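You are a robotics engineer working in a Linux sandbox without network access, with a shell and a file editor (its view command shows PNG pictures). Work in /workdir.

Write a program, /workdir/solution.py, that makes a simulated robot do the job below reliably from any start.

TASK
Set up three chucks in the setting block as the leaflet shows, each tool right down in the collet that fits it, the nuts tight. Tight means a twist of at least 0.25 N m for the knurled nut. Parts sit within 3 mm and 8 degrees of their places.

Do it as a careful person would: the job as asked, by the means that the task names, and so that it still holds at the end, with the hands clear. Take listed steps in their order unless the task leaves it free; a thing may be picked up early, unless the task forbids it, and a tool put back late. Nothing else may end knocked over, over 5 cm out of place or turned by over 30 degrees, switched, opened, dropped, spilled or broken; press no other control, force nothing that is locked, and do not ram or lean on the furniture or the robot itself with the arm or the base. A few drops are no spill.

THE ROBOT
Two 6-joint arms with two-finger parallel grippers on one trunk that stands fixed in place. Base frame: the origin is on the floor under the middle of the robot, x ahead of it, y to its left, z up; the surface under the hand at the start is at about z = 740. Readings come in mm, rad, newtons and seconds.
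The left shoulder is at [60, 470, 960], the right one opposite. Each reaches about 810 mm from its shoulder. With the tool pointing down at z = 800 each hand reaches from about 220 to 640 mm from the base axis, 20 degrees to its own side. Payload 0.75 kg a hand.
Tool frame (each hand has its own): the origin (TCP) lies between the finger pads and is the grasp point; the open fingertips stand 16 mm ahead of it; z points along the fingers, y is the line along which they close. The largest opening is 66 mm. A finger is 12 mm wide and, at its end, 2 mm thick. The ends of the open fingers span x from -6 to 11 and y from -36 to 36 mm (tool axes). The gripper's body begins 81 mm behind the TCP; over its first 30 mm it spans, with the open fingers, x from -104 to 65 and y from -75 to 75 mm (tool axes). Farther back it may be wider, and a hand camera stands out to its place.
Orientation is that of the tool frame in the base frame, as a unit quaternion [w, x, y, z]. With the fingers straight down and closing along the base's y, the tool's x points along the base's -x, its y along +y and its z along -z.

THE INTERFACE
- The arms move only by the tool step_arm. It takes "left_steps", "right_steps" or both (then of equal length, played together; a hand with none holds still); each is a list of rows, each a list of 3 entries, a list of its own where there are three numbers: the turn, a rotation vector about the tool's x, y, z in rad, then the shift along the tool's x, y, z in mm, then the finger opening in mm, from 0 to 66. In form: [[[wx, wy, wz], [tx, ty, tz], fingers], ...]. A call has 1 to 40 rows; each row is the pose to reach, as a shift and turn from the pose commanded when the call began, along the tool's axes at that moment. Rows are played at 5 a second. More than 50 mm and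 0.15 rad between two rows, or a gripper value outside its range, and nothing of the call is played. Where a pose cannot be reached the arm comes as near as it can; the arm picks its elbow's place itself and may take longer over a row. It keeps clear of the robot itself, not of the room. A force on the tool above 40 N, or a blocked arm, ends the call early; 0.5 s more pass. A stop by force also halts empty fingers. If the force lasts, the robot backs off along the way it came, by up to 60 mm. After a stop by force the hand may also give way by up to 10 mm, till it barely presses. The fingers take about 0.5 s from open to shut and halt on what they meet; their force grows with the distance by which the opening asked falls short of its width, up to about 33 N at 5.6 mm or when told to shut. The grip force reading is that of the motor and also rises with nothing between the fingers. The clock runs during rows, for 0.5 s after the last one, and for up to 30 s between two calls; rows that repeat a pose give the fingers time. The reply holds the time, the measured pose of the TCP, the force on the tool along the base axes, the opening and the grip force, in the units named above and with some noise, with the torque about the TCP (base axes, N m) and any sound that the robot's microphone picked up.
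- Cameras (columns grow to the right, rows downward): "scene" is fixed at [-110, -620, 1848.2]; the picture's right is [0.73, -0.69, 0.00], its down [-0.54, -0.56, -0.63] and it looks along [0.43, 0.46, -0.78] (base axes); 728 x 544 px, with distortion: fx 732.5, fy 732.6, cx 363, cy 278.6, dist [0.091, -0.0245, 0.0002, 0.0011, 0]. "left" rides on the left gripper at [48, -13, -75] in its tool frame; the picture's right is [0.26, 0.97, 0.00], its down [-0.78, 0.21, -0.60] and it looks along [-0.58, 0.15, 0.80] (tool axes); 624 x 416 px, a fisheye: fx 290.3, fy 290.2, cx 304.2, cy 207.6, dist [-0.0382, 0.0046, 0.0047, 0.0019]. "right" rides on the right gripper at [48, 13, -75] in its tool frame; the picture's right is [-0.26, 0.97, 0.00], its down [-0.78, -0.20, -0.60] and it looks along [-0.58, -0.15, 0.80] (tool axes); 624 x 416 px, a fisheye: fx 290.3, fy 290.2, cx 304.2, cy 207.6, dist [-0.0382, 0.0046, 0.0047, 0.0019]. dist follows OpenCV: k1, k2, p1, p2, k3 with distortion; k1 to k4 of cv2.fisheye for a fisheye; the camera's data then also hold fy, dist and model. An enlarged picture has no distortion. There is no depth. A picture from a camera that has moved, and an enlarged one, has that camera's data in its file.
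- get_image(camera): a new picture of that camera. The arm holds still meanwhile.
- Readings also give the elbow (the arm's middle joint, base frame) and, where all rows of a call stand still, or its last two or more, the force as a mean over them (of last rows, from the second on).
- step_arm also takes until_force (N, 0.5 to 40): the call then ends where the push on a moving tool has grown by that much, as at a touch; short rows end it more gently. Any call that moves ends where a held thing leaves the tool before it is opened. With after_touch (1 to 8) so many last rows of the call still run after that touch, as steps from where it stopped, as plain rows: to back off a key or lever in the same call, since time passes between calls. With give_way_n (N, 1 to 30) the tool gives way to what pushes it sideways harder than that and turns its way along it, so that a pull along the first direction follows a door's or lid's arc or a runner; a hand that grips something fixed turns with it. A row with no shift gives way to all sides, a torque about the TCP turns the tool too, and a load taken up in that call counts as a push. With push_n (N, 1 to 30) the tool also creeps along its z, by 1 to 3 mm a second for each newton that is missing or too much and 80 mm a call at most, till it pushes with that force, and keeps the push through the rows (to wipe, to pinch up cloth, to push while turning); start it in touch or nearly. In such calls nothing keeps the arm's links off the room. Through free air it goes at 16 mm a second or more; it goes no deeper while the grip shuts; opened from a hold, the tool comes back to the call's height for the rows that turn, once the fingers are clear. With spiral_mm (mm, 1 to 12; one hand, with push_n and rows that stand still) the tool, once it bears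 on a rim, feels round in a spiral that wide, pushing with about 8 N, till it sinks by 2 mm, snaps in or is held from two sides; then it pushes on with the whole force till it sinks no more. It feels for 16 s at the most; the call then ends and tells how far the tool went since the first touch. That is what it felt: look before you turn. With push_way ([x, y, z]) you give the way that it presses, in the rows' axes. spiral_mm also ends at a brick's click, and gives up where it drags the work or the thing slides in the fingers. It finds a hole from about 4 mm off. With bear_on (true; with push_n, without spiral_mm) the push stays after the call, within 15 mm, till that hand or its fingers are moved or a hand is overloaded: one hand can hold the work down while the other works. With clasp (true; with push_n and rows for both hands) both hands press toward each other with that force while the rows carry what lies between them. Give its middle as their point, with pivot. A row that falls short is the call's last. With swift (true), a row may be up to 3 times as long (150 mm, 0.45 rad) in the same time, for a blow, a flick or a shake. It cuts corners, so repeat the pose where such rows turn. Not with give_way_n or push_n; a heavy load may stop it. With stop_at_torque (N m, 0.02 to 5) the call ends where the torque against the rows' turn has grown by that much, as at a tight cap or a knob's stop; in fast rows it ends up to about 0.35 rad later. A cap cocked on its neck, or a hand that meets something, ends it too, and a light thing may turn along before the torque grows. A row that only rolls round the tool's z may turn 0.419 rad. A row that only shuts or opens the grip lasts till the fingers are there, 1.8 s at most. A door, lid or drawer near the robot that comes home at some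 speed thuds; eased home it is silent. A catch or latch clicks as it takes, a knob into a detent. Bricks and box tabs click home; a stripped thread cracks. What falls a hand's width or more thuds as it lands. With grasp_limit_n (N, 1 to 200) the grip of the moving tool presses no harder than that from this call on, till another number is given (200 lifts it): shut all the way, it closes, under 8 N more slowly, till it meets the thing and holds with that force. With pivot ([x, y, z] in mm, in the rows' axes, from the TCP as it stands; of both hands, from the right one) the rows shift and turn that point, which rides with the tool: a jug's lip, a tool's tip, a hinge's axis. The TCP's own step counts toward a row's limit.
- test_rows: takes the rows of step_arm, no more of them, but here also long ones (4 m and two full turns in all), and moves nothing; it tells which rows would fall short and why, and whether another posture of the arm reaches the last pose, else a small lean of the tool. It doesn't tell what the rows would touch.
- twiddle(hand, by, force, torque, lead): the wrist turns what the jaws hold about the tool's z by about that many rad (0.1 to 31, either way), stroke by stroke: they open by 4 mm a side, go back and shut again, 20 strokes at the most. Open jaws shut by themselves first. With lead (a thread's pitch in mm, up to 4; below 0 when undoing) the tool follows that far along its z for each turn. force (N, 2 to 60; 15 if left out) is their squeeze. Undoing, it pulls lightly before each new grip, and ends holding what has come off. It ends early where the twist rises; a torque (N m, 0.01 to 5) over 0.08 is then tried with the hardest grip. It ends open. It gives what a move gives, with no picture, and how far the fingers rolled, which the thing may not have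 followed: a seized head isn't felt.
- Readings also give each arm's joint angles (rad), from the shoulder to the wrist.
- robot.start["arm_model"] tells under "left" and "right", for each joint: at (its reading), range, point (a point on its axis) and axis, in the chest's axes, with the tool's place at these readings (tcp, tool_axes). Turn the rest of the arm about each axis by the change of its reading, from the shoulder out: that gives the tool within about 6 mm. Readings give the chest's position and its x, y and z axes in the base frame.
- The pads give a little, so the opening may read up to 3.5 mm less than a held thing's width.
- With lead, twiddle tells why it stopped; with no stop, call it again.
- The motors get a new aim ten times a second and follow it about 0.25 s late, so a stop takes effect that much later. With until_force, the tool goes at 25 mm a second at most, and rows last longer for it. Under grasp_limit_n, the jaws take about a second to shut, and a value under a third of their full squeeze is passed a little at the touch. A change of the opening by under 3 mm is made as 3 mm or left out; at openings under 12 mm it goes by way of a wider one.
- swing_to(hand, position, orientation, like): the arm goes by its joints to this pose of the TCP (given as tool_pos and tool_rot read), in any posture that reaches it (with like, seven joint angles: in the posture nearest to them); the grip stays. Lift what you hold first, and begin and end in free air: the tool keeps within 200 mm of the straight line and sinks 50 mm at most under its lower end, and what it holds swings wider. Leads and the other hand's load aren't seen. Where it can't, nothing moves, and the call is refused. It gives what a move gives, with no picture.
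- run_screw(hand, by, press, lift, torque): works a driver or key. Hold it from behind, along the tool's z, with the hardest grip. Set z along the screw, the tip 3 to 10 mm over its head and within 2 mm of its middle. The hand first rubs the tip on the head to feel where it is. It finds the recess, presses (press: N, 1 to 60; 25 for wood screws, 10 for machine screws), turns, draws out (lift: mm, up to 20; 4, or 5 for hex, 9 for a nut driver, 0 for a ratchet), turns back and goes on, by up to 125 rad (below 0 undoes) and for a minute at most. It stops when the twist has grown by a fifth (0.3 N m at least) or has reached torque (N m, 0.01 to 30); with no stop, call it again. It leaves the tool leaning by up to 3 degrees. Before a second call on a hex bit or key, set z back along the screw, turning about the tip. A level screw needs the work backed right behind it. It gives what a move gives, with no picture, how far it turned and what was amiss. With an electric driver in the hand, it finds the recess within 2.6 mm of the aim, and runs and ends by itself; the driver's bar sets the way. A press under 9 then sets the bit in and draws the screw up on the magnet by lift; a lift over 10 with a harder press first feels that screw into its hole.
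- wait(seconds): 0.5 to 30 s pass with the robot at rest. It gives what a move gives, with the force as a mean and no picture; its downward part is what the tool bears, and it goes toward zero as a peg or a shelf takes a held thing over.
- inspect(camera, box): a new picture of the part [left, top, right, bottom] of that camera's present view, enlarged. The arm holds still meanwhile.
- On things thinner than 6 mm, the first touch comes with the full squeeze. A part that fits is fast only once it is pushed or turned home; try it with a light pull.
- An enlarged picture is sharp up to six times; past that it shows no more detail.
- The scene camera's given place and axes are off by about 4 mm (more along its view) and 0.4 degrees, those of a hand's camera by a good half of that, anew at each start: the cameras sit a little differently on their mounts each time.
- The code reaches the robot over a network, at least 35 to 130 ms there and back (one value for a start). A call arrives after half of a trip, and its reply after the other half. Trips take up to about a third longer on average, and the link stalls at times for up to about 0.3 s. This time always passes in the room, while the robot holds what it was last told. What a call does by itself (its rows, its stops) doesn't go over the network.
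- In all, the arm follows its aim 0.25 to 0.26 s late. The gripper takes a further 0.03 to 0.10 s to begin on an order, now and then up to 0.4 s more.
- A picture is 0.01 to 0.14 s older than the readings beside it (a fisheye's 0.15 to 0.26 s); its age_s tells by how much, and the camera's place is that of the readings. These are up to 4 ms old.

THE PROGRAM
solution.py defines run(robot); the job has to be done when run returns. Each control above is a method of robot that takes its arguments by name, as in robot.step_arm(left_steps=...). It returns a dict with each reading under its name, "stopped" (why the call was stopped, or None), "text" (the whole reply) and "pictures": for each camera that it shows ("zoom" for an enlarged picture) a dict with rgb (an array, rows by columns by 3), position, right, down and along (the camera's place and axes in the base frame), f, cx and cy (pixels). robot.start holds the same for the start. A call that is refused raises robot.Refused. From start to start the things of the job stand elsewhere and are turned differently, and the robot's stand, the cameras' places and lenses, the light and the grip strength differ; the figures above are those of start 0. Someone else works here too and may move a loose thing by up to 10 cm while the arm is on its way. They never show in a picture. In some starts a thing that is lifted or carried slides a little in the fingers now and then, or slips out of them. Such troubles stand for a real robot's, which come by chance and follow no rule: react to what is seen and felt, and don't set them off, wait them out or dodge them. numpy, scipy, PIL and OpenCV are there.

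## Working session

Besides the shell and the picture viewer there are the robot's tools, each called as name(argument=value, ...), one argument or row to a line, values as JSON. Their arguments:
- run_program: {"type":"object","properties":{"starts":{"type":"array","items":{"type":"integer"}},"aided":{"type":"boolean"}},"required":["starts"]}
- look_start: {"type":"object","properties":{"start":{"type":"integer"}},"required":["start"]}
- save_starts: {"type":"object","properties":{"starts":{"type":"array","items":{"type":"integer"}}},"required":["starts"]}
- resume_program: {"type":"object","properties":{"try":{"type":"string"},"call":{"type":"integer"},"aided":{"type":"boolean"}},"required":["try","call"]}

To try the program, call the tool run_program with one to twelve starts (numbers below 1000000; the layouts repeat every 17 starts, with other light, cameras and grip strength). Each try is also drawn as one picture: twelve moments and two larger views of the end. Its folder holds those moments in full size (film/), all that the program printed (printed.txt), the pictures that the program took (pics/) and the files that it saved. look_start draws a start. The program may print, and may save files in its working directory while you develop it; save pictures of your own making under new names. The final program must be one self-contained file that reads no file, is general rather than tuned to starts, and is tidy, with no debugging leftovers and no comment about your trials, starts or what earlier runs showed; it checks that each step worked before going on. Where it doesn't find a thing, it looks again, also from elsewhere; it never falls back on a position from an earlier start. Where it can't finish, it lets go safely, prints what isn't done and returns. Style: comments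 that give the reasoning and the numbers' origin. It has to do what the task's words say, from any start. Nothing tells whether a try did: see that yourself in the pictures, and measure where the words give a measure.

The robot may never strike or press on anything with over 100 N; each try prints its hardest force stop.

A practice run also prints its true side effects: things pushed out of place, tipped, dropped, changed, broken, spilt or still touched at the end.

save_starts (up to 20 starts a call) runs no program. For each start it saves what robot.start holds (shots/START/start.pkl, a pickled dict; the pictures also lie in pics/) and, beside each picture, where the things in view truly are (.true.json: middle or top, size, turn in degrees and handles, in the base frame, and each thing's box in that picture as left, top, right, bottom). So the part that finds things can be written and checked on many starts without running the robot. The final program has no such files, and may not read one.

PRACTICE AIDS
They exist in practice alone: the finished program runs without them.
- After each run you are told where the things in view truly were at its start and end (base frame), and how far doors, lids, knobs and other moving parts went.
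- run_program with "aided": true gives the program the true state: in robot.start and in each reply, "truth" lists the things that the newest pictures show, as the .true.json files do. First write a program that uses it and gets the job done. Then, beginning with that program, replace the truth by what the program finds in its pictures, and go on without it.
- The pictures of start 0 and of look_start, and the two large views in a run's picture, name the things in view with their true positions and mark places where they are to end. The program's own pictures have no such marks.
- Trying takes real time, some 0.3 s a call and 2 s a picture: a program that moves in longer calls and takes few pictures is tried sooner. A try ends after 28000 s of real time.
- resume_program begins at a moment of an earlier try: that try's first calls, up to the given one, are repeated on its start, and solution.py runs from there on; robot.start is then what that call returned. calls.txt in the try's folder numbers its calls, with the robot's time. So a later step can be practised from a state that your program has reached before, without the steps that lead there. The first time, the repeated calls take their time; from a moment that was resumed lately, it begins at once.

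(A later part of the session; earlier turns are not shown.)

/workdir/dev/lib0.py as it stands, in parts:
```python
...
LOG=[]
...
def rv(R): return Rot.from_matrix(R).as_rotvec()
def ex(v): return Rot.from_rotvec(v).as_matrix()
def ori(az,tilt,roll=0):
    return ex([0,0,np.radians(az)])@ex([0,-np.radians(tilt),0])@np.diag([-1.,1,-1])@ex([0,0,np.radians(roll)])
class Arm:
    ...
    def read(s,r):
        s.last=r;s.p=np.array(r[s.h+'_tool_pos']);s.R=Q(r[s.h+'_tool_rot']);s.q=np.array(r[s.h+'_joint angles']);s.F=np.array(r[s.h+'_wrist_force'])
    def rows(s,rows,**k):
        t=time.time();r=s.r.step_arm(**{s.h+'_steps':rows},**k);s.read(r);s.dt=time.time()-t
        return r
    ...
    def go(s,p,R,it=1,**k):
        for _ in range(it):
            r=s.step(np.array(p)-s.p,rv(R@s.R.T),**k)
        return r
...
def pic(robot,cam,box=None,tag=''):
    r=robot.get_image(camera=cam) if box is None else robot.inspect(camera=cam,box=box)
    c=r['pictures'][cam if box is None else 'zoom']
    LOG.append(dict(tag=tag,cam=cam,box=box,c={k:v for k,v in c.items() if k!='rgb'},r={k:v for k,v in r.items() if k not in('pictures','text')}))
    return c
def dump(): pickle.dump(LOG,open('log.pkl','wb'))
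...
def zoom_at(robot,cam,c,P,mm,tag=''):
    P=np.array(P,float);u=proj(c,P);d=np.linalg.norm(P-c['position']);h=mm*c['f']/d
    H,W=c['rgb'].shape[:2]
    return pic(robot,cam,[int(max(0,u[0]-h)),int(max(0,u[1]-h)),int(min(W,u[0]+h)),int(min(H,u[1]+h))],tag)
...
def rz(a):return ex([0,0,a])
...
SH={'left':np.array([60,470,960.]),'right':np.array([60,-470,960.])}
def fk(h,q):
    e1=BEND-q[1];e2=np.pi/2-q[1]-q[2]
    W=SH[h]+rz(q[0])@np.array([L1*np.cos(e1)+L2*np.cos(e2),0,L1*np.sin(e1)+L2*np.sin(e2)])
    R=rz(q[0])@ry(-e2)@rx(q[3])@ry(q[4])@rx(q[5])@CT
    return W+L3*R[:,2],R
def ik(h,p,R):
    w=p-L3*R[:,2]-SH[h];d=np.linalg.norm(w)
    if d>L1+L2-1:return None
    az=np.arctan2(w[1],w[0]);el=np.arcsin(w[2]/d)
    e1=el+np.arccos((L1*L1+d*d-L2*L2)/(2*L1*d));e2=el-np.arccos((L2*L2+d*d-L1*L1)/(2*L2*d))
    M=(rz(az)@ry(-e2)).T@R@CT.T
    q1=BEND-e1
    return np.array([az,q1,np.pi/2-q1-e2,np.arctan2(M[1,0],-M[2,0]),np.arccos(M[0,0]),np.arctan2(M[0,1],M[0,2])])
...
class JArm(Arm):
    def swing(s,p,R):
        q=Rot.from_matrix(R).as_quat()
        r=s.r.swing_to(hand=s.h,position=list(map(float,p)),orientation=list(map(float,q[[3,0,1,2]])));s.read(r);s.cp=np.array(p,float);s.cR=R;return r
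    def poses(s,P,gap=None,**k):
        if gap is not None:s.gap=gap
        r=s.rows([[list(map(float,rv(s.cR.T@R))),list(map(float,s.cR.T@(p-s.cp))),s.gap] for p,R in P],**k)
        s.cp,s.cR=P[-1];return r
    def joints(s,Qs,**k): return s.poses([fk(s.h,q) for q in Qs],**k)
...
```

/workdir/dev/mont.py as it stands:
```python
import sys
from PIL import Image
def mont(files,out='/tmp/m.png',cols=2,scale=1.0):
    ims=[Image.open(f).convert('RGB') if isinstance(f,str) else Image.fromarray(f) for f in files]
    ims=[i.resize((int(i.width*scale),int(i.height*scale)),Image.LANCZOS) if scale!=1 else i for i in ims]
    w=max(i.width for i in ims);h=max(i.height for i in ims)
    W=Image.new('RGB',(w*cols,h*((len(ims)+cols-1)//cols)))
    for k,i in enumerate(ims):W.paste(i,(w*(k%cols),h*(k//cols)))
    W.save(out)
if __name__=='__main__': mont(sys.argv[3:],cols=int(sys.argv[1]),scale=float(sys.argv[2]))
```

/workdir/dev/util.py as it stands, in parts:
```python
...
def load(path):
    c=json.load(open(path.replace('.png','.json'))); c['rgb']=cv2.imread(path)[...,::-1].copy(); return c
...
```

run_program(
  starts=[13],
)

```text
start 13: the program ran to its end; ended at 234 s after 236 calls; force stops 0; side effects: none; picture: runs/005_start13/film.png
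truly, at the start (base frame, mm): chuck body middle [363.0, 193.0, 773.0], turned -77.0 degrees; small collet middle [525.0, 115.0, 760.0], turned -9.0 degrees; edge finder middle [538.0, -233.0, 790.0], turned -102.0 degrees; chuck body middle [570.0, 275.0, 773.0], turned 43.0 degrees; medium collet middle [315.0, 21.0, 760.0], turned 101.0 degrees; reamer middle [484.0, -221.0, 794.0], turned -102.0 degrees; chuck body middle [616.0, -40.0, 773.0], turned 153.0 degrees; large collet middle [393.0, 64.0, 760.0], turned 2.0 degrees; test bar middle [592.0, -244.0, 788.0], turned -102.0 degrees; knurled nut middle [395.0, -4.0, 752.0], turned -82.0 degrees; knurled nut middle [366.0, -98.0, 752.0], turned -113.0 degrees; knurled nut middle [374.0, -230.0, 752.0], turned 89.0 degrees; locking pin middle [400.0, 366.0, 764.0], turned -90.0 degrees; pin rest middle [400.0, 355.0, 752.0], turned -90.0 degrees; chuck block middle [525.0, 182.0, 755.0], turned -90.0 degrees; letter t type middle [367.0, 481.0, 767.0], turned -90.0 degrees
truly, at the end (base frame, mm): chuck body middle [363.0, 193.0, 773.0], turned -77.0 degrees; small collet middle [525.0, 115.0, 760.0], turned -9.0 degrees; edge finder middle [538.0, -233.0, 790.0], turned -102.0 degrees; chuck body middle [570.0, 275.0, 773.0], turned 43.0 degrees; medium collet middle [315.0, 21.0, 760.0], turned 101.0 degrees; reamer middle [484.0, -221.0, 794.0], turned -102.0 degrees; chuck body middle [616.0, -40.0, 773.0], turned 153.0 degrees; large collet middle [393.0, 64.0, 760.0], turned 2.0 degrees; test bar middle [592.0, -244.0, 788.0], turned -102.0 degrees; knurled nut middle [395.0, -4.0, 752.0], turned -82.0 degrees; knurled nut middle [366.0, -98.0, 752.0], turned -113.0 degrees; knurled nut middle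 [374.0, -230.0, 752.0], turned 89.0 degrees; tool block middle [538.0, -233.0, 757.0], turned -102.0 degrees; leaflet middle [783.0, -19.0, 873.0], turned -89.0 degrees; letter t type middle [367.0, 481.0, 767.0], turned -90.0 degrees; letter h type middle [413.0, 481.0, 767.0], turned -90.0 degrees
[-0.7  0.1  0.2] [-0.4  1.6 -1.8 -2.2  0.9  0.6]
[ 0.2 -0.4  0.3] [ 0.9 -0.   1.  -0.7  0.6 -1. ]
 -0.2, 1.1]
right_ft_torque: [0.01, 0.06, -0.05]
right_finger_gap: 66.0
right_finger_force: 0.0
right_joint angles: [0.667, 0.492, 0.0, 1.477, -0.003, 0.581, 0.01]
right_elbow: [213.0, -350.2, 1195.9]
chest position: [-0.1, -0.0, 959.9]
chest axes: [[1.0, 0.0, 0.0], [0.0, 1.0, 0.0], [0.0, 0.0, 1.0]] [-2.1  0.  -5.4] [-0.5  0.9 -0.2]
```

```bash
cd /workdir; python3 -c "import matplotlib" ; which gcc g++ cc; cat > dev/plot.py <<'E'
import numpy as np,cv2
COL=[(200,30,30),(30,130,30),(30,30,220),(200,130,0),(150,0,170),(0,150,160),(0,0,0),(120,120,120)]
def plot(series,title='',w=480,h=340,line=True,equal=False):
    im=np.full((h,w,3),255,np.uint8)
    X=np.concatenate([np.asarray(s[0],float) for s in series]);Y=np.concatenate([np.asarray(s[1],float) for s in series])
    x0,x1,y0,y1=np.nanmin(X),np.nanmax(X),np.nanmin(Y),np.nanmax(Y)
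    if x1==x0:x1+=1
    if y1==y0:y1+=1
    f=lambda x,y:(int(50+(x-x0)/(x1-x0)*(w-60)),int(h-25-(y-y0)/(y1-y0)*(h-45)))
    for t in np.linspace(0,1,5):
        x=x0+t*(x1-x0);y=y0+t*(y1-y0)
        cv2.line(im,f(x,y0),f(x,y1),(225,)*3);cv2.line(im,f(x0,y),f(x1,y),(225,)*3)
        cv2.putText(im,'%.3g'%x,(f(x,y0)[0]-18,h-8),0,.38,(0,0,0));cv2.putText(im,'%.3g'%y,(2,f(x0,y)[1]+4),0,.38,(0,0,0))
    for k,s in enumerate(series):
        P=[f(a,b) for a,b in zip(s[0],s[1]) if np.isfinite(a+b)]
        if line:cv2.polylines(im,[np.array(P,np.int32)],False,COL[k%8],1,cv2.LINE_AA)
        for p in P:cv2.circle(im,p,2,COL[k%8],-1)
    cv2.putText(im,title,(50,13),0,.45,(0,0,0));return im
E
python3 - <<'E'
import sys;sys.path.insert(0,'dev')
from util import *;from plot import *;from mont import mont
D=pickle.load(open('runs/005_start13/joints.pkl','rb'));o=[]
for j in range(6):
    d=[x for x in D if x[0]==j];c=np.array([x[1][j] for x in d])*1e3;r=np.array([x[2] for x in d])*1e3;i=np.array([x[3] for x in d])*1e3
    o.append(plot([(c,r[:,j]-c),(c,i[:,j]-c)],'joint %d: read-cmd vs cmd (mrad)'%j))
    print(j,'others',np.round(i[[0,10,20,30,-1]].T[[k for k in range(6) if k!=j]]).tolist())
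mont(o,cols=3)
E
```

```text
0 others [[9.0, 11.0, 12.0, 12.0, 15.0], [0.0, 11.0, 11.0, 12.0, 9.0], [-3.0, -2.0, 8.0, 0.0, 2.0], [11.0, 0.0, -1.0, 3.0, 3.0], [8.0, -4.0, -12.0, -1.0, -7.0]]
1 others [[4.0, 2.0, 1.0, 1.0, 0.0], [8.0, 9.0, 7.0, 6.0, 8.0], [2.0, 6.0, 3.0, 0.0, 0.0], [-1.0, 12.0, 2.0, 6.0, 9.0], [-4.0, -6.0, -7.0, 3.0, 0.0]]
2 others [[1.0, -1.0, -0.0, 1.0, 0.0], [33.0, 29.0, 27.0, 25.0, 24.0], [-1.0, 3.0, 3.0, -3.0, 4.0], [0.0, 8.0, 4.0, -3.0, 5.0], [3.0, -7.0, -7.0, 3.0, -1.0]]
3 others [[0.0, -0.0, 0.0, -1.0, -0.0], [25.0, 22.0, 23.0, 23.0, 23.0], [17.0, 11.0, 7.0, 6.0, 4.0], [-5.0, 3.0, 3.0, 5.0, 11.0], [-5.0, -9.0, 1.0, -1.0, 5.0]]
4 others [[-1.0, -1.0, 1.0, 0.0, -0.0], [22.0, 21.0, 21.0, 21.0, 21.0], [6.0, 7.0, 9.0, 10.0, 8.0], [-3.0, 6.0, -4.0, 2.0, -1.0], [-1.0, -8.0, 3.0, -3.0, -4.0]]
5 others [[0.0, 1.0, 1.0, -0.0, 1.0], [21.0, 20.0, 21.0, 20.0, 20.0], [8.0, 8.0, 7.0, 8.0, 6.0], [1.0, -2.0, -2.0, 5.0, -5.0], [10.0, 2.0, 2.0, 1.0, 1.0]]Traceback (most recent call last):
  File "<string>", line 1, in <module>
    import matplotlib
ModuleNotFoundError: No module named 'matplotlib'
which: no gcc in (/usr/local/sbin:/usr/local/bin:/usr/sbin:/usr/bin:/sbin:/bin)
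which: no g++ in (/usr/local/sbin:/usr/local/bin:/usr/sbin:/usr/bin:/sbin:/bin)
which: no cc in (/usr/local/sbin:/usr/local/bin:/usr/sbin:/usr/bin:/sbin:/bin)
```

View /tmp/m.png

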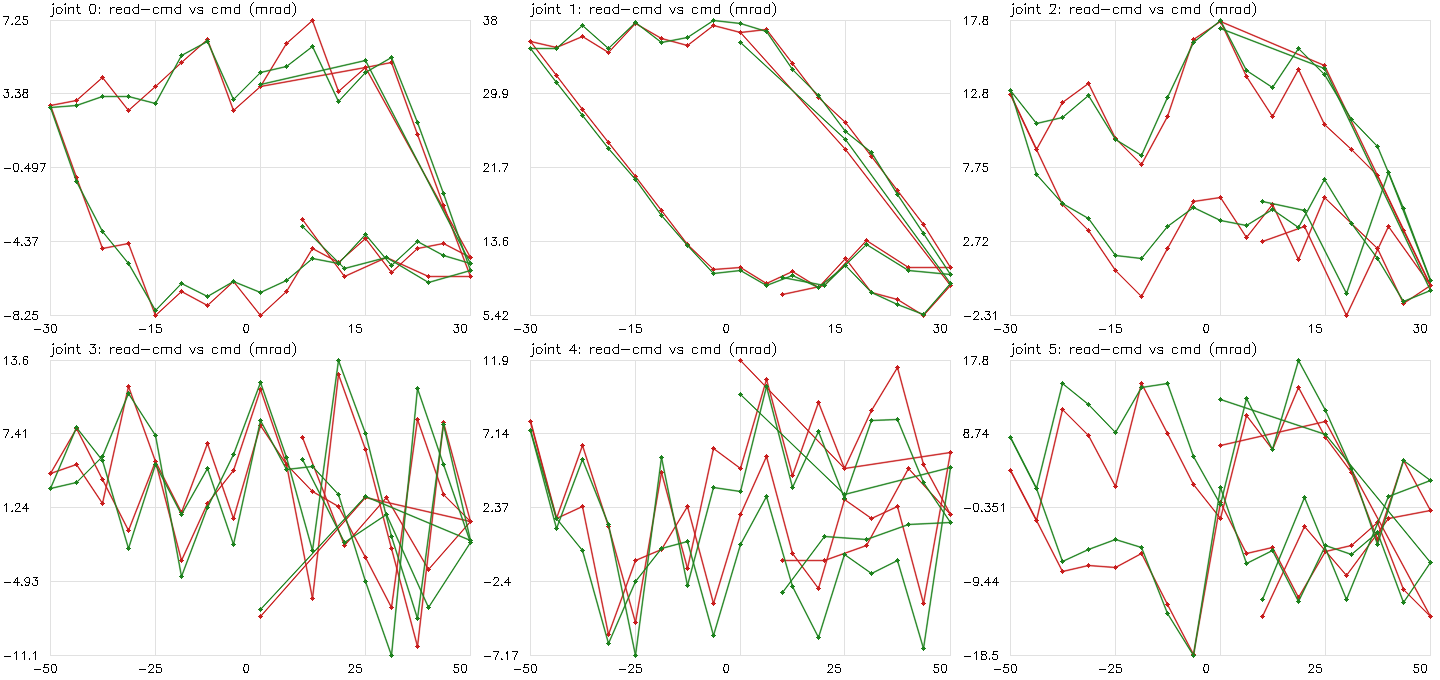

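```bash
cd /workdir; cat dev/lib0.py > solution.py; cat >> solution.py <<'E'
def run(robot):
    a=JArm(robot,'right');l=JArm(robot,'left')
    l.go([330,430,1050],ori(0,0))
    p=np.array([520,-110,920.]);R=ori(38,35)
    r=a.swing(p,R)
    q0=ik('right',p,R);f=open('out.txt','w')
    def pr(t): print(t,1e3*(a.qi-q0),1e3*(a.qr-q0),a.p-p,a.F,a.last['clock'],file=f)
    for i in range(5): a.read(robot.wait(seconds=.5));pr('wait')
    for i in range(6): a.rows([[[0,0,0],[0,0,0],66]]);pr('zero')
    for i in range(6): a.rows([[[0,0,0],[0,0,0],66]]*3);pr('zero3')
    q=q0.copy()
    for i in range(8): q[4]+=.002;a.joints([q]);pr('q4+2')
    for i in range(3): a.read(robot.wait(seconds=.5));pr('wait')
    for i in range(8): q[4]-=.002;a.joints([q]*3);pr('q4-2 x3')
    for i in range(8): q[0]+=.002;a.joints([q]);pr('q0+2')
    for i in range(6): a.joints([q+[.05,0,0,0,0,0],q]);pr('out and back')
    for i in range(6): a.joints([q+[.05,0,0,0,0,0],q,q,q,q]);pr('out and back h')
E
```

```text
(no output)
```

run_program(
  starts=[13],
)

```text
start 13: the program ran to its end; ended at 62 s after 58 calls; force stops 0; side effects: none; picture: runs/006_start13/film.png
truly, at the start (base frame, mm): chuck body middle [363.0, 193.0, 773.0], turned -77.0 degrees; small collet middle [525.0, 115.0, 760.0], turned -9.0 degrees; edge finder middle [538.0, -233.0, 790.0], turned -102.0 degrees; chuck body middle [570.0, 275.0, 773.0], turned 43.0 degrees; medium collet middle [315.0, 21.0, 760.0], turned 101.0 degrees; reamer middle [484.0, -221.0, 794.0], turned -102.0 degrees; chuck body middle [616.0, -40.0, 773.0], turned 153.0 degrees; large collet middle [393.0, 64.0, 760.0], turned 2.0 degrees; test bar middle [592.0, -244.0, 788.0], turned -102.0 degrees;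 knurled nut middle [395.0, -4.0, 752.0], turned -82.0 degrees; knurled nut middle [366.0, -98.0, 752.0], turned -113.0 degrees; knurled nut middle [374.0, -230.0, 752.0], turned 89.0 degrees; locking pin middle [400.0, 366.0, 764.0], turned -90.0 degrees; pin rest middle [400.0, 355.0, 752.0], turned -90.0 degrees; chuck block middle [525.0, 182.0, 755.0], turned -90.0 degrees; letter t type middle [367.0, 481.0, 767.0], turned -90.0 degrees
truly, at the end (base frame, mm): chuck body middle [363.0, 193.0, 773.0], turned -77.0 degrees; small collet middle [525.0, 115.0, 760.0], turned -9.0 degrees; edge finder middle [538.0, -233.0, 790.0], turned -102.0 degrees; chuck body middle [570.0, 275.0, 773.0], turned 43.0 degrees; medium collet middle [315.0, 21.0, 760.0], turned 101.0 degrees; reamer middle [484.0, -221.0, 794.0], turned -102.0 degrees; chuck body middle [616.0, -40.0, 773.0], turned 153.0 degrees; large collet middle [393.0, 64.0, 760.0], turned 2.0 degrees; test bar middle [592.0, -244.0, 788.0], turned -102.0 degrees; knurled nut middle [395.0, -4.0, 752.0], turned -82.0 degrees; knurled nut middle [366.0, -98.0, 752.0], turned -113.0 degrees; knurled nut middle [374.0, -230.0, 752.0], turned 89.0 degrees; tool block middle [538.0, -233.0, 757.0], turned -102.0 degrees; letter t type middle [367.0, 481.0, 767.0], turned -90.0 degrees; leaflet middle [783.0, -19.0, 873.0], turned -89.0 degrees; letter h type middle [413.0, 481.0, 767.0], turned -90.0 degrees
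```

```bash
cd /workdir; cat runs/006*/out.txt
```

```text
wait [ 2.4 10.  -2.6 -4.2 11.1  8.4] [ 2.8  8.7 -0.3 -3.9  8.9  8.2] [-1.8 -0.2 -6.1] [0.  1.  0.3] 4.7
wait [ 2.4 10.  -1.4 -4.1 10.   8.3] [ 2.8 10.7 -0.3 -3.9  8.9  8.2] [-1.9 -0.3 -6.4] [0.7 1.2 1.6] 5.8
wait [ 2.2 10.3  0.6 -3.9  7.7  8. ] [ 2.8 10.7 -0.3 -3.9  8.9  8.2] [-2.  -0.5 -7.1] [0.5 0.5 1.3] 6.9
wait [ 2.9 10.5  1.1 -8.   7.6 11.5] [ 2.8 10.7 -0.3 -3.9  8.9  8.2] [-2.1 -0.6 -7.4] [0.8 0.9 2. ] 8.0
wait [ 3.   9.5  3.2 -8.1  6.6 11.6] [ 2.8 10.7  1.7 -3.9  8.9  8.2] [-2.4 -0.8 -7.5] [ 0.6 -0.2  1.7] 9.0
zero [ 2.7 10.4  1.6 -6.6  9.  10.3] [ 2.8 10.7  1.7 -3.9  8.9  8.2] [-2.4 -0.8 -7.7] [-0.5  0.   0.7] 9.8
zero [ 2.7 10.2  2.6 -6.6  8.2 10.3] [ 2.8 10.7  1.7 -3.9  8.9  8.2] [-2.5 -0.9 -7.9] [ 0.  -0.2  1.8] 10.6
zero [ 2.2 11.1  2.6 -6.2  7.3  9.6] [ 2.8 10.7  1.7 -5.9  8.9  8.2] [-2.3 -1.  -8.3] [0.4 0.5 1.1] 11.3
zero [ 2.4 11.1  3.3 -6.3  6.6  9.8] [ 2.8 10.7  1.7 -5.9  8.9  8.2] [-2.4 -1.  -8.5] [0.7 0.2 0.8] 12.1
zero [ 2.2 11.   3.8 -6.1  6.2  9.5] [ 2.8 10.7  1.7 -5.9  8.9  8.2] [-2.4 -1.1 -8.6] [ 0.9 -0.1  0.7] 12.9
zero [ 2.1 11.7  2.6 -4.8  8.5  8.5] [ 2.8 10.7  3.7 -5.9  8.9  8.2] [-2.5 -1.1 -8.8] [-0.1  0.1  0.7] 13.7
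zero3 [ 2.4 11.7  2.7 -5.1  8.5  9. ] [ 2.8 12.7  3.7 -5.9  8.9  8.2] [-2.6 -1.  -8.8] [ 0.  -0.2  0.6] 14.9
zero3 [ 2.3 11.5  3.7 -5.1  7.6  9. ] [ 2.8 12.7  3.7 -5.9  8.9  8.2] [-2.7 -1.1 -9. ] [ 0.3 -0.4  0.9] 16.0
zero3 [ 2.3 11.8  3.9 -5.1  7.1  9. ] [ 2.8 12.7  3.7 -5.9  8.9  8.2] [-2.7 -1.1 -9.2] [-0.5  0.1  1.8] 17.2
zero3 [ 1.7 11.4  3.7 -3.7 10.1  8.1] [ 2.8 12.7  3.7 -5.9  8.9  8.2] [-2.9 -1.5 -9.2] [-0.2  0.6  1.6] 18.5
zero3 [ 1.7 11.5  3.8 -3.7  9.8  8.1] [ 2.8 12.7  3.7 -5.9  8.9  8.2] [-2.9 -1.5 -9.3] [-0.2  0.   1.4] 19.7
zero3 [ 1.7 11.4  4.8 -3.6  9.   8. ] [ 2.8 12.7  3.7 -5.9  8.9  8.2] [-3.  -1.6 -9.5] [ 0.4 -0.1  1.2] 20.8
q4+2 [ 1.7 11.5  4.9 -3.6  8.7  8. ] [ 2.8 12.7  5.7 -5.9  8.9  8.2] [-3.  -1.6 -9.6] [-1.3  0.9  0.3] 21.6
q4+2 [ 1.6 11.9  4.7 -3.5  8.6  7.8] [ 2.8 12.7  5.7 -5.9  6.9  8.2] [-2.9 -1.6 -9.7] [1.3 0.8 0.4] 22.4
q4+2 [ 2.4 12.5  8.9 -5.2  1.4  9.1] [ 2.8 12.7  8.7 -5.9  2.9  7.2] [ -3.1  -1.4 -10.9] [1.2 1.2 1.2] 23.2
q4+2 [ 2.1 13.2  8.6 -4.1  3.4  8.7] [ 2.8 12.7  8.7 -5.9  1.9  7.2] [ -3.3  -1.6 -11.4] [0.9 1.1 0.3] 24.0
q4+2 [ 2.2 12.9  9.3 -6.8 17.  10. ] [ 2.8 12.7 10.7 -5.9 16.9  7.2] [ -5.1  -3.3 -13. ] [-1.3 -1.8  0.1] 24.7
q4+2 [ 2.2 12.9  9.3 -6.8 17.  10. ] [ 2.8 12.7  8.7 -5.9 16.9  7.2] [ -5.1  -3.3 -13. ] [-0.1  0.2  0.3] 25.5
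q4+2 [ 2.2 13.1  9.4 -6.8 16.7 10. ] [ 2.8 12.7  8.7 -5.9 16.9  7.2] [ -5.1  -3.3 -13.1] [0.4 0.1 0. ] 26.3
q4+2 [ 2.2 13.2  9.6 -6.8 16.4 10. ] [ 2.8 12.7  8.7 -5.9 16.9  7.2] [ -5.1  -3.3 -13.2] [-0.2  0.1  0.8] 27.1
wait [ 2.2 13.2  9.6 -6.8 16.4 10. ] [ 2.8 13.7 10.7 -5.9 16.9  7.2] [ -5.1  -3.3 -13.2] [-0.1  0.   0.2] 28.1
wait [ 2.2 13.3  9.7 -6.8 16.2 10. ] [ 2.8 13.7 10.7 -5.9 16.9  7.2] [ -5.1  -3.3 -13.3] [-0.9 -0.7  0.6] 29.2
wait [ 2.2 13.5  9.8 -6.8 15.9 10. ] [ 2.8 13.7 10.7 -5.9 16.9  7.2] [ -5.1  -3.3 -13.4] [-0.5  0.5  0.8] 30.3
q4-2 x3 [ 2.4 13.2 10.3 -6.9 15.7 10.3] [ 2.8 13.7 10.7 -5.9 16.9  7.2] [ -5.2  -3.3 -13.4] [-0.6  0.  -0.1] 31.5
q4-2 x3 [ 1.4 12.7 11.9 -2.3 13.4  5.5] [ 2.8 13.7 10.7 -5.9 16.9  7.2] [ -5.2  -3.4 -13.5] [-0.3 -0.6 -0.4] 32.6
q4-2 x3 [ 1.7 13.9  8.6 -4.1 18.6  5.8] [ 2.8 13.7 10.7 -5.9 16.9  7.2] [ -5.2  -3.4 -13.5] [-0.5  0.   0.3] 33.8
q4-2 x3 [ 1.4 14.5  7.9 -3.9 18.7  5.3] [ 2.8 13.7 10.7 -5.9 16.9  7.2] [ -5.   -3.4 -13.6] [0.1 0.4 0.2] 35.0
q4-2 x3 [ 1.4 14.5  7.9 -3.9 18.7  5.3] [ 2.8 13.7 10.7 -5.9 16.9  7.2] [ -5.   -3.4 -13.6] [ 0.  -0.1  0.8] 36.2
q4-2 x3 [ 1.3 13.7 10.1  3.4 12.8  3.5] [ 2.8 13.7 10.7  1.1 13.9  3.2] [ -5.1  -2.6 -13.3] [-1.7 -0.1 -0.4] 37.4
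q4-2 x3 [ 2.3 14.4  9.  -2.1  3.7  5.6] [ 2.8 13.7 10.7 -0.9  1.9  3.2] [ -3.7  -1.5 -12.3] [2.2 1.1 0.5] 38.5
q4-2 x3 [ 2.3 14.1  9.9 -2.1  3.2  5.6] [ 2.8 13.7 10.7 -0.9  1.9  3.2] [ -3.8  -1.6 -12.4] [ 0.3  0.8 -0.2] 39.7
q0+2 [ 2.6 13.7 11.3 -5.9  1.2  6.5] [ 2.8 13.7 10.7 -3.9  2.9  3.2] [ -3.7  -1.8 -12.5] [ 0.2 -0.7 -0.2] 40.5
q0+2 [ 2.1 13.7 11.7 -5.5  0.8  5.8] [ 2.8 13.7 10.7 -5.9  2.9  5.2] [ -3.6  -2.  -12.6] [ 0.8  0.  -0.1] 41.3
q0+2 [ 1.7 13.9 11.  -3.8  3.1  4.2] [ 2.8 13.7 10.7 -5.9  4.9  5.2] [ -3.7  -2.2 -12.7] [-0.7 -1.   0.7] 42.1
q0+2 [ 4.4 13.5 11.3 -4.3  3.   2.6] [ 5.8 13.7 10.7 -7.9  4.9  5.2] [ -4.7  -1.  -12.6] [0.2 0.1 0.9] 42.9
q0+2 [ 5.2 14.1 10.6 -0.6 -0.1  2.9] [ 5.8 13.7 10.7 -0.9  1.9  3.2] [ -4.7   0.1 -12.3] [ 0.  -0.4  0.1] 43.7
q0+2 [ 6.  14.  10.9  0.  -0.7  0.6] [ 5.8 13.7 10.7 -0.9  1.9  3.2] [ -5.    0.5 -12.3] [-0.6 -1.   1.3] 44.4
q0+2 [ 9.6 14.3 11.  -3.9 -2.7  4.9] [ 9.8 13.7 10.7 -1.9 -0.1  3.2] [ -5.8   2.  -12.3] [0.  0.9 0.2] 45.2
q0+2 [12.1 13.1 13.1 -4.1 -3.8  2.9] [12.8 13.7 10.7 -5.9 -0.1  3.2] [ -7.    2.9 -12.3] [ 0.5 -0.9 -0.3] 46.0
out and back [17.2 14.2 11.6  6.3  5.  -5. ] [16.8 13.7 10.7  6.1  6.9 -4.8] [-10.4   5.4 -13.3] [-0.1 -0.8  0.5] 47.0
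out and back [20.7 14.4 11.6 -3.8 -4.3  0.1] [19.8 13.7 10.7 -0.9 -2.1 -3.8] [ -9.8   7.1 -12.4] [0.8 0.4 0.8] 48.0
out and back [19.8 14.9  9.8 -1.8  0.9  0.5] [19.8 13.7 10.7 -0.9 -0.1  0.2] [ -9.9   6.6 -12.6] [-1.2  0.3 -0.5] 49.1
out and back [21.1 14.5 11.1  1.4  1.1 -0.4] [21.8 13.7 10.7  1.1  1.9  0.2] [-10.9   7.2 -12.9] [-0.8 -1.1 -0.8] 50.2
out and back [20.  15.  10.8  0.3 -1.   1.3] [19.8 15.7 10.7  1.1 -0.1  1.2] [-10.1   6.9 -12.8] [-0.6  0.6 -0.2] 51.2
out and back [22.9 15.6 10.4 -7.2 -1.6  2.6] [23.8 15.7 10.7 -7.9 -0.1  1.2] [-10.5   7.7 -12.9] [ 0.7 -0.1  0.1] 52.2
out and back h [21.1 14.6 11.9 -4.4 -2.6  3.6] [21.8 15.7 10.7 -3.9 -0.1  1.2] [-10.2   7.  -12.8] [-0.7 -1.2  0.5] 53.8
out and back h [19.1 16.  10.1 -2.3  1.5  4.8] [17.8 15.7 10.7 -0.9  2.9  1.2] [ -9.8   6.1 -13.4] [-2.8 -1.8  1.1] 55.3
out and back h [13.6 14.9 11.5  4.5  2.9 -5.4] [12.8 15.7 10.7  4.1  4.9 -4.8] [ -8.7   3.8 -13.5] [-0.5 -0.6 -0.7] 56.9
out and back h [17.6 16.   2.8 -3.   9.6  1.7] [17.8 15.7  3.7 -3.9  8.9  1.2] [ -8.6   5.8 -11.5] [-2.1 -0.9 -0.2] 58.5
out and back h [16.1 15.7  3.7  3.1  2.9  2. ] [16.8 15.7  3.7  3.1  2.9  1.2] [ -7.8   6.2 -10.9] [-1.3 -0.9 -0.5] 60.1
out and back h [16.2 16.3  4.4  6.2  1.   0. ] [16.8 15.7  5.7  8.1 -0.1 -1.8] [ -8.    6.6 -11.3] [-0.1  0.5 -0.6] 61.7
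```

```bash
cd /workdir; cat >> dev/lib0.py <<'E'
def jmove(a,q1,step=.1,hold=1,**k):
    q0=ik(a.h,a.cp,a.cR);n=int(np.ceil(max(np.abs(q1-q0).max()/.05,1)))
    P=[fk(a.h,q0+(q1-q0)*i/n) for i in range(1,n+1)]
    P+=[P[-1]]*hold
    while P: r=a.poses(P[:40],**k);P=P[40:]
    return r
def lmove(a,p,R,v=35,hold=1,**k):
    w=rv(R@a.cR.T);p=np.array(p,float);n=int(np.ceil(max(np.linalg.norm(p-a.cp)/v,np.linalg.norm(w)/.11,1)))
    P=[(a.cp+(p-a.cp)*i/n,ex(w*i/n)@a.cR) for i in range(1,n+1)];P+=[P[-1]]*hold
    while P: r=a.poses(P[:40],**k);P=P[40:]
    return r
def truth(r): return r['truth']['things'] if isinstance(r['truth'],dict) else r['truth']
E
cat dev/lib0.py > solution.py; cat >> solution.py <<'E'
def run(robot):
    A={h:JArm(robot,h) for h in('left','right')}
    park={'left':([130,230,1080],ori(-60,0)),'right':([130,-230,1080],ori(60,0))}
    for h in A:
        A[h].swing(A[h].p+[0,0,20],ori(0,0));lmove(A[h],*park[h])
    r=robot.get_image(camera='scene');c=r['pictures']['scene']
    T=truth(r);cb=[t for t in T if t['name']=='chuck block'][0]
    B=np.array(cb['centre'])+[24,-192,25]
    zoom_at(robot,'scene',c,B,140,'block');zoom_at(robot,'scene',c,B+[0,70,0],70,'block');zoom_at(robot,'scene',c,B-[0,70,0],70,'block')
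    for t in T:
        if any(w in t['name'] for w in ['body','collet','nut','finder','reamer','test bar']):
            z=zoom_at(robot,'scene',c,t['centre'],55,t['name']);LOG[-1]['t']=t
    rng=np.random.default_rng(0)
    for h in A:
        a=A[h];lmove(a,[330,250*(1 if h=='left' else -1),1000],ori(0,10));n=0
        while n<45:
            tilt=rng.uniform(-5,55);rad=np.degrees(np.arctan2(*(B-SH[h])[1::-1]));az=rad+rng.uniform(-50,50);roll=rng.uniform(-15,15)*(rng.random()<.3)
            R=ori(az,tilt,roll);hh=rng.uniform(125,230)
            el=np.radians(np.clip(tilt+rng.uniform(8,25),0,62))
            cam=B+[rng.uniform(-20,20),rng.uniform(-50,50),0]+rz(np.radians(az))@np.array([-np.tan(el)*hh,0,hh])
            p=cam-R@[48,0,-75];q=ik(h,p,R)
            if q is None or p[2]<885 or cam[2]<915 or q[2]<.45 or q[4]<.25 or np.hypot(*(p-SH[h])[:2])<300:continue
            lmove(a,p,R,hold=3);pic(robot,h,None,'cal');LOG[-1]['qc']=q;n+=1
        lmove(a,[330,250*(1 if h=='left' else -1),1050],ori(0,10));lmove(a,*park[h])
    dump()
E
```

```text
(no output)
```

run_program(
  starts=[13,6],
  aided=true,
)

```text
start 13: the program crashed; ended at 7 s after 5 calls; force stops 0; side effects: none; picture: runs/007_start13/film.png
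truly, at the start (base frame, mm): chuck body middle [363.0, 193.0, 773.0], turned -77.0 degrees; small collet middle [525.0, 115.0, 760.0], turned -9.0 degrees; edge finder middle [538.0, -233.0, 790.0], turned -102.0 degrees; chuck body middle [570.0, 275.0, 773.0], turned 43.0 degrees; medium collet middle [315.0, 21.0, 760.0], turned 101.0 degrees; reamer middle [484.0, -221.0, 794.0], turned -102.0 degrees; chuck body middle [616.0, -40.0, 773.0], turned 153.0 degrees; large collet middle [393.0, 64.0, 760.0], turned 2.0 degrees; test bar middle [592.0, -244.0, 788.0], turned -102.0 degrees; knurled nut middle [395.0, -4.0, 752.0], turned -82.0 degrees; knurled nut middle [366.0, -98.0, 752.0], turned -113.0 degrees; knurled nut middle [374.0, -230.0, 752.0], turned 89.0 degrees; locking pin middle [400.0, 366.0, 764.0], turned -90.0 degrees; pin rest middle [400.0, 355.0, 752.0], turned -90.0 degrees; chuck block middle [525.0, 182.0, 755.0], turned -90.0 degrees; letter t type middle [367.0, 481.0, 767.0], turned -90.0 degrees
truly, at the end (base frame, mm): chuck body middle [363.0, 193.0, 773.0], turned -77.0 degrees; small collet middle [525.0, 115.0, 760.0], turned -9.0 degrees; edge finder middle [538.0, -233.0, 790.0], turned -102.0 degrees; chuck body middle [570.0, 275.0, 773.0], turned 43.0 degrees; medium collet middle [315.0, 21.0, 760.0], turned 101.0 degrees; reamer middle [484.0, -221.0, 794.0], turned -102.0 degrees; chuck body middle [616.0, -40.0, 773.0], turned 153.0 degrees; large collet middle [393.0, 64.0, 760.0], turned 2.0 degrees; test bar middle [592.0, -244.0, 788.0], turned -102.0 degrees; knurled nut middle [395.0, -4.0, 752.0], turned -82.0 degrees; knurled nut middle [366.0, -98.0, 752.0], turned -113.0 degrees; knurled nut middle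 [374.0, -230.0, 752.0], turned 89.0 degrees; locking pin middle [400.0, 366.0, 764.0], turned -90.0 degrees; bush plate middle [350.0, -445.0, 759.0], turned -90.0 degrees
Traceback (most recent call last):
  File "solution.py", line 110, in run
    T=truth(r);cb=[t for t in T if t['name']=='chuck block'][0]
                  ~~~~~~~~~~~~~~~~~~~~~~~~~~~~~~~~~~~~~~~~~~^^^
IndexError: list index out of range

start 6: the program crashed; ended at 7 s after 5 calls; force stops 0; side effects: none; picture: runs/007_start6/film.png
truly, at the start (base frame, mm): chuck body middle [392.0, 222.0, 773.0], turned -91.0 degrees; small collet middle [315.0, -17.0, 760.0], turned -91.0 degrees; edge finder middle [532.0, -220.0, 790.0], turned -92.0 degrees; chuck body middle [620.0, -104.0, 773.0], turned -65.0 degrees; medium collet middle [329.0, 128.0, 760.0], turned 48.0 degrees; reamer middle [477.0, -218.0, 794.0], turned -92.0 degrees; chuck body middle [631.0, 70.0, 760.0], turned 26.0 degrees; large collet middle [486.0, 62.0, 760.0], turned -178.0 degrees; test bar middle [587.0, -222.0, 788.0], turned -92.0 degrees; knurled nut middle [383.0, -84.0, 752.0], turned 25.0 degrees; knurled nut middle [360.0, -210.0, 752.0], turned 176.0 degrees; knurled nut middle [360.0, -304.0, 752.0], turned -7.0 degrees; locking pin middle [400.0, 316.0, 764.0], turned -90.0 degrees; pin rest middle [400.0, 305.0, 752.0], turned -90.0 degrees; chuck block middle [549.0, 166.0, 755.0], turned -91.0 degrees; letter t type middle [367.0, 431.0, 767.0], turned -90.0 degrees
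truly, at the end (base frame, mm): chuck body middle [392.0, 222.0, 773.0], turned -91.0 degrees; small collet middle [315.0, -17.0, 760.0], turned -91.0 degrees; edge finder middle [532.0, -220.0, 790.0], turned -92.0 degrees; chuck body middle [620.0, -104.0, 773.0], turned -65.0 degrees; medium collet middle [329.0, 128.0, 760.0], turned 48.0 degrees; reamer middle [477.0, -218.0, 794.0], turned -92.0 degrees; chuck body middle [631.0, 70.0, 760.0], turned 26.0 degrees; large collet middle [486.0, 62.0, 760.0], turned -178.0 degrees; test bar middle [587.0, -222.0, 788.0], turned -92.0 degrees; knurled nut middle [383.0, -84.0, 752.0], turned 25.0 degrees; knurled nut middle [360.0, -210.0, 752.0], turned 176.0 degrees; knurled nut middle [360.0, -304.0, 752.0], turned -7.0 degrees; locking pin middle [400.0, 316.0, 764.0], turned -90.0 degrees; pin rest middle [400.0, 305.0, 752.0], turned -90.0 degrees; letter t type middle [367.0, 431.0, 767.0], turned -90.0 degrees
Traceback (most recent call last):
  File "solution.py", line 110, in run
    T=truth(r);cb=[t for t in T if t['name']=='chuck block'][0]
                  ~~~~~~~~~~~~~~~~~~~~~~~~~~~~~~~~~~~~~~~~~~^^^
IndexError: list index out of range
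```

```bash
cd /workdir; python3 - <<'E'
import sys,glob;sys.path.insert(0,'dev')
from util import *
from mont import mont
o=[]
for d in ['runs/007_start6']:
    L=pickle.load(open(d+'/log.pkl','rb'));f=sorted(glob.glob(d+'/pics/*zoom.png'))
    for l,p in zip(L,f):
        print(d,p[-12:],l['tag'],l.get('t',{}).get('centre'),l['c']['f'])
        im=cv2.imread(p)[...,::-1];o.append(im[:,130:-130].copy())
mont([o[i+3] for i in (0,3,6,7,2,5,8,9)],cols=4,scale=.9)
E
```

```text
Traceback (most recent call last):
  File "<stdin>", line 6, in <module>
FileNotFoundError: [Errno 2] No such file or directory: 'runs/007_start6/log.pkl'
```

View /tmp/m.png

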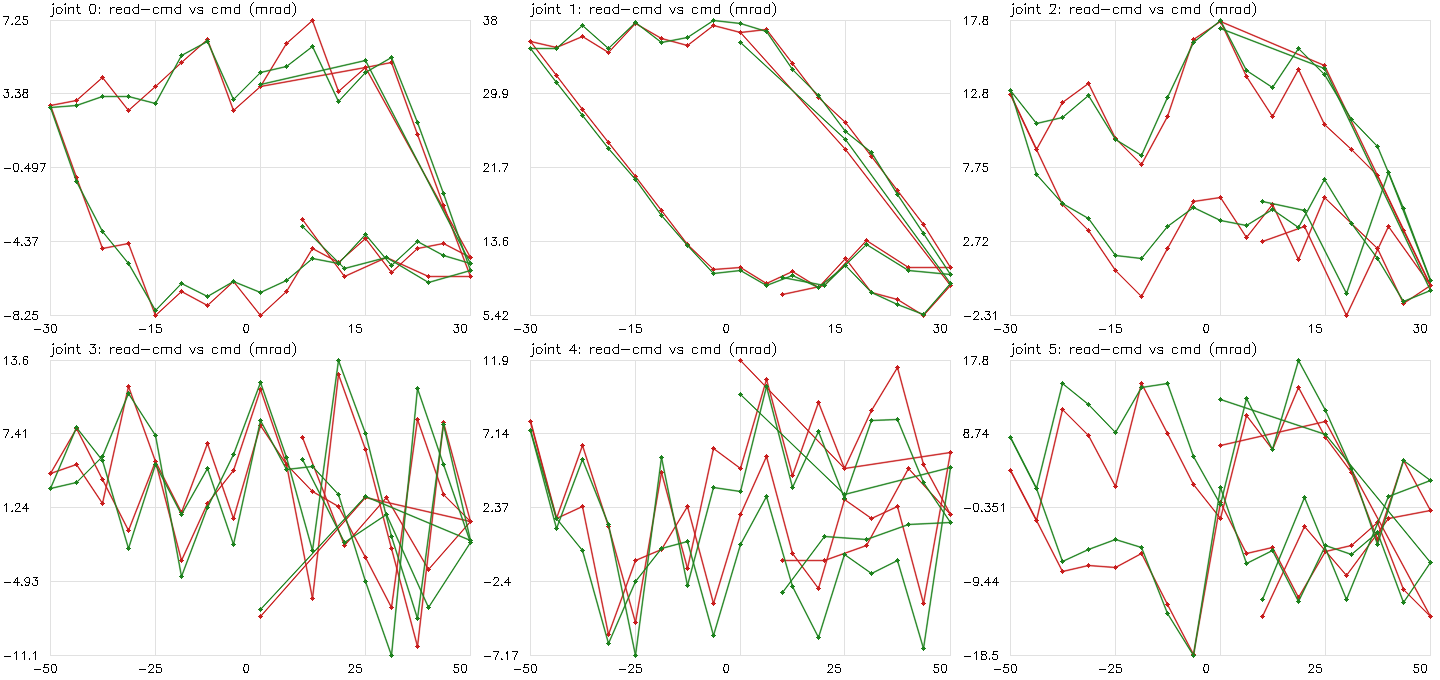

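```bash
cd /workdir; sed -i "s/T=truth(r);cb=\[t for t in T if/T=truth(r);cb=[t for t in truth(robot.start) if/" solution.py
```

```text
(no output)
```

run_program(
  starts=[13,6],
  aided=true,
)

```text
start 13: the program ran to its end; ended at 261 s after 206 calls; force stops 0; side effects: none; picture: runs/008_start13/film.png
truly, at the start (base frame, mm): chuck body middle [363.0, 193.0, 773.0], turned -77.0 degrees; small collet middle [525.0, 115.0, 760.0], turned -9.0 degrees; edge finder middle [538.0, -233.0, 790.0], turned -102.0 degrees; chuck body middle [570.0, 275.0, 773.0], turned 43.0 degrees; medium collet middle [315.0, 21.0, 760.0], turned 101.0 degrees; reamer middle [484.0, -221.0, 794.0], turned -102.0 degrees; chuck body middle [616.0, -40.0, 773.0], turned 153.0 degrees; large collet middle [393.0, 64.0, 760.0], turned 2.0 degrees; test bar middle [592.0, -244.0, 788.0], turned -102.0 degrees; knurled nut middle [395.0, -4.0, 752.0], turned -82.0 degrees; knurled nut middle [366.0, -98.0, 752.0], turned -113.0 degrees; knurled nut middle [374.0, -230.0, 752.0], turned 89.0 degrees; locking pin middle [400.0, 366.0, 764.0], turned -90.0 degrees; pin rest middle [400.0, 355.0, 752.0], turned -90.0 degrees; chuck block middle [525.0, 182.0, 755.0], turned -90.0 degrees; letter t type middle [367.0, 481.0, 767.0], turned -90.0 degrees
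truly, at the end (base frame, mm): chuck body middle [363.0, 193.0, 773.0], turned -77.0 degrees; small collet middle [525.0, 115.0, 760.0], turned -9.0 degrees; edge finder middle [538.0, -233.0, 790.0], turned -102.0 degrees; chuck body middle [570.0, 275.0, 773.0], turned 43.0 degrees; medium collet middle [315.0, 21.0, 760.0], turned 101.0 degrees; reamer middle [484.0, -221.0, 794.0], turned -102.0 degrees; chuck body middle [616.0, -40.0, 773.0], turned 153.0 degrees; large collet middle [393.0, 64.0, 760.0], turned 2.0 degrees; test bar middle [592.0, -244.0, 788.0], turned -102.0 degrees; knurled nut middle [395.0, -4.0, 752.0], turned -82.0 degrees; knurled nut middle [366.0, -98.0, 752.0], turned -113.0 degrees; knurled nut middle [374.0, -230.0, 752.0], turned 89.0 degrees; bush plate middle [350.0, -445.0, 759.0], turned -90.0 degrees

start 6: the program ran to its end; ended at 257 s after 206 calls; force stops 0; side effects: none; picture: runs/008_start6/film.png
truly, at the start (base frame, mm): chuck body middle [392.0, 222.0, 773.0], turned -91.0 degrees; small collet middle [315.0, -17.0, 760.0], turned -91.0 degrees; edge finder middle [532.0, -220.0, 790.0], turned -92.0 degrees; chuck body middle [620.0, -104.0, 773.0], turned -65.0 degrees; medium collet middle [329.0, 128.0, 760.0], turned 48.0 degrees; reamer middle [477.0, -218.0, 794.0], turned -92.0 degrees; chuck body middle [631.0, 70.0, 760.0], turned 26.0 degrees; large collet middle [486.0, 62.0, 760.0], turned -178.0 degrees; test bar middle [587.0, -222.0, 788.0], turned -92.0 degrees; knurled nut middle [383.0, -84.0, 752.0], turned 25.0 degrees; knurled nut middle [360.0, -210.0, 752.0], turned 176.0 degrees; knurled nut middle [360.0, -304.0, 752.0], turned -7.0 degrees; locking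 pin middle [400.0, 316.0, 764.0], turned -90.0 degrees; pin rest middle [400.0, 305.0, 752.0], turned -90.0 degrees; chuck block middle [549.0, 166.0, 755.0], turned -91.0 degrees; letter t type middle [367.0, 431.0, 767.0], turned -90.0 degrees
truly, at the end (base frame, mm): chuck body middle [392.0, 222.0, 773.0], turned -91.0 degrees; small collet middle [315.0, -17.0, 760.0], turned -91.0 degrees; edge finder middle [532.0, -220.0, 790.0], turned -92.0 degrees; chuck body middle [620.0, -104.0, 773.0], turned -65.0 degrees; medium collet middle [329.0, 128.0, 760.0], turned 48.0 degrees; reamer middle [477.0, -218.0, 794.0], turned -92.0 degrees; chuck body middle [631.0, 70.0, 760.0], turned 26.0 degrees; large collet middle [486.0, 62.0, 760.0], turned -178.0 degrees; test bar middle [587.0, -222.0, 788.0], turned -92.0 degrees; knurled nut middle [383.0, -84.0, 752.0], turned 25.0 degrees; knurled nut middle [360.0, -210.0, 752.0], turned 176.0 degrees; knurled nut middle [360.0, -304.0, 752.0], turned -7.0 degrees; tool block middle [532.0, -220.0, 757.0], turned -92.0 degrees; locator screw middle [458.0, -425.0, 767.0], turned -90.0 degrees; screw block middle [458.0, -425.0, 754.0], turned -90.0 degrees; locking pin middle [400.0, 316.0, 764.0], turned -90.0 degrees
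```

```bash
cd /workdir; rm /tmp/m.png; python3 - <<'E'
import sys,glob;sys.path.insert(0,'dev')
from util import *
from mont import mont
o=[]
for d in ['runs/008_start6']:
    L=pickle.load(open(d+'/log.pkl','rb'));f=sorted(glob.glob(d+'/pics/*zoom.png'))
    for l,p in zip(L,f):
        print(d,p[-12:],l['tag'],l.get('t',{}).get('centre'),l['c']['f'])
        im=cv2.imread(p)[...,::-1];o.append(im[:,130:-130].copy())
mont([o[i+3] for i in (0,3,6,7,2,5,8,9)],cols=4,scale=.9)
E
```

```text
runs/008_start6 007_zoom.png block None 1937.9
runs/008_start6 008_zoom.png block None 4073.9
runs/008_start6 009_zoom.png block None 3696.0
runs/008_start6 010_zoom.png chuck body [392.0, 222.0, 773.0] 5715.1
runs/008_start6 011_zoom.png small collet [315.0, -17.0, 760.0] 4728.7
runs/008_start6 012_zoom.png edge finder [532.0, -220.0, 790.0] 4235.3
runs/008_start6 013_zoom.png chuck body [620.0, -104.0, 773.0] 4801.2
runs/008_start6 014_zoom.png medium collet [329.0, 128.0, 760.0] 5212.3
runs/008_start6 015_zoom.png reamer [477.0, -218.0, 794.0] 4139.3
runs/008_start6 016_zoom.png chuck body [631.0, 70.0, 760.0] 5452.1
runs/008_start6 017_zoom.png large collet [486.0, 62.0, 760.0] 5133.0
runs/008_start6 018_zoom.png test bar [587.0, -222.0, 788.0] 4340.1
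runs/008_start6 019_zoom.png knurled nut [383.0, -84.0, 752.0] 4556.7
runs/008_start6 020_zoom.png knurled nut [360.0, -210.0, 752.0] 4170.8
runs/008_start6 021_zoom.png knurled nut [360.0, -304.0, 752.0] 3942.0
```

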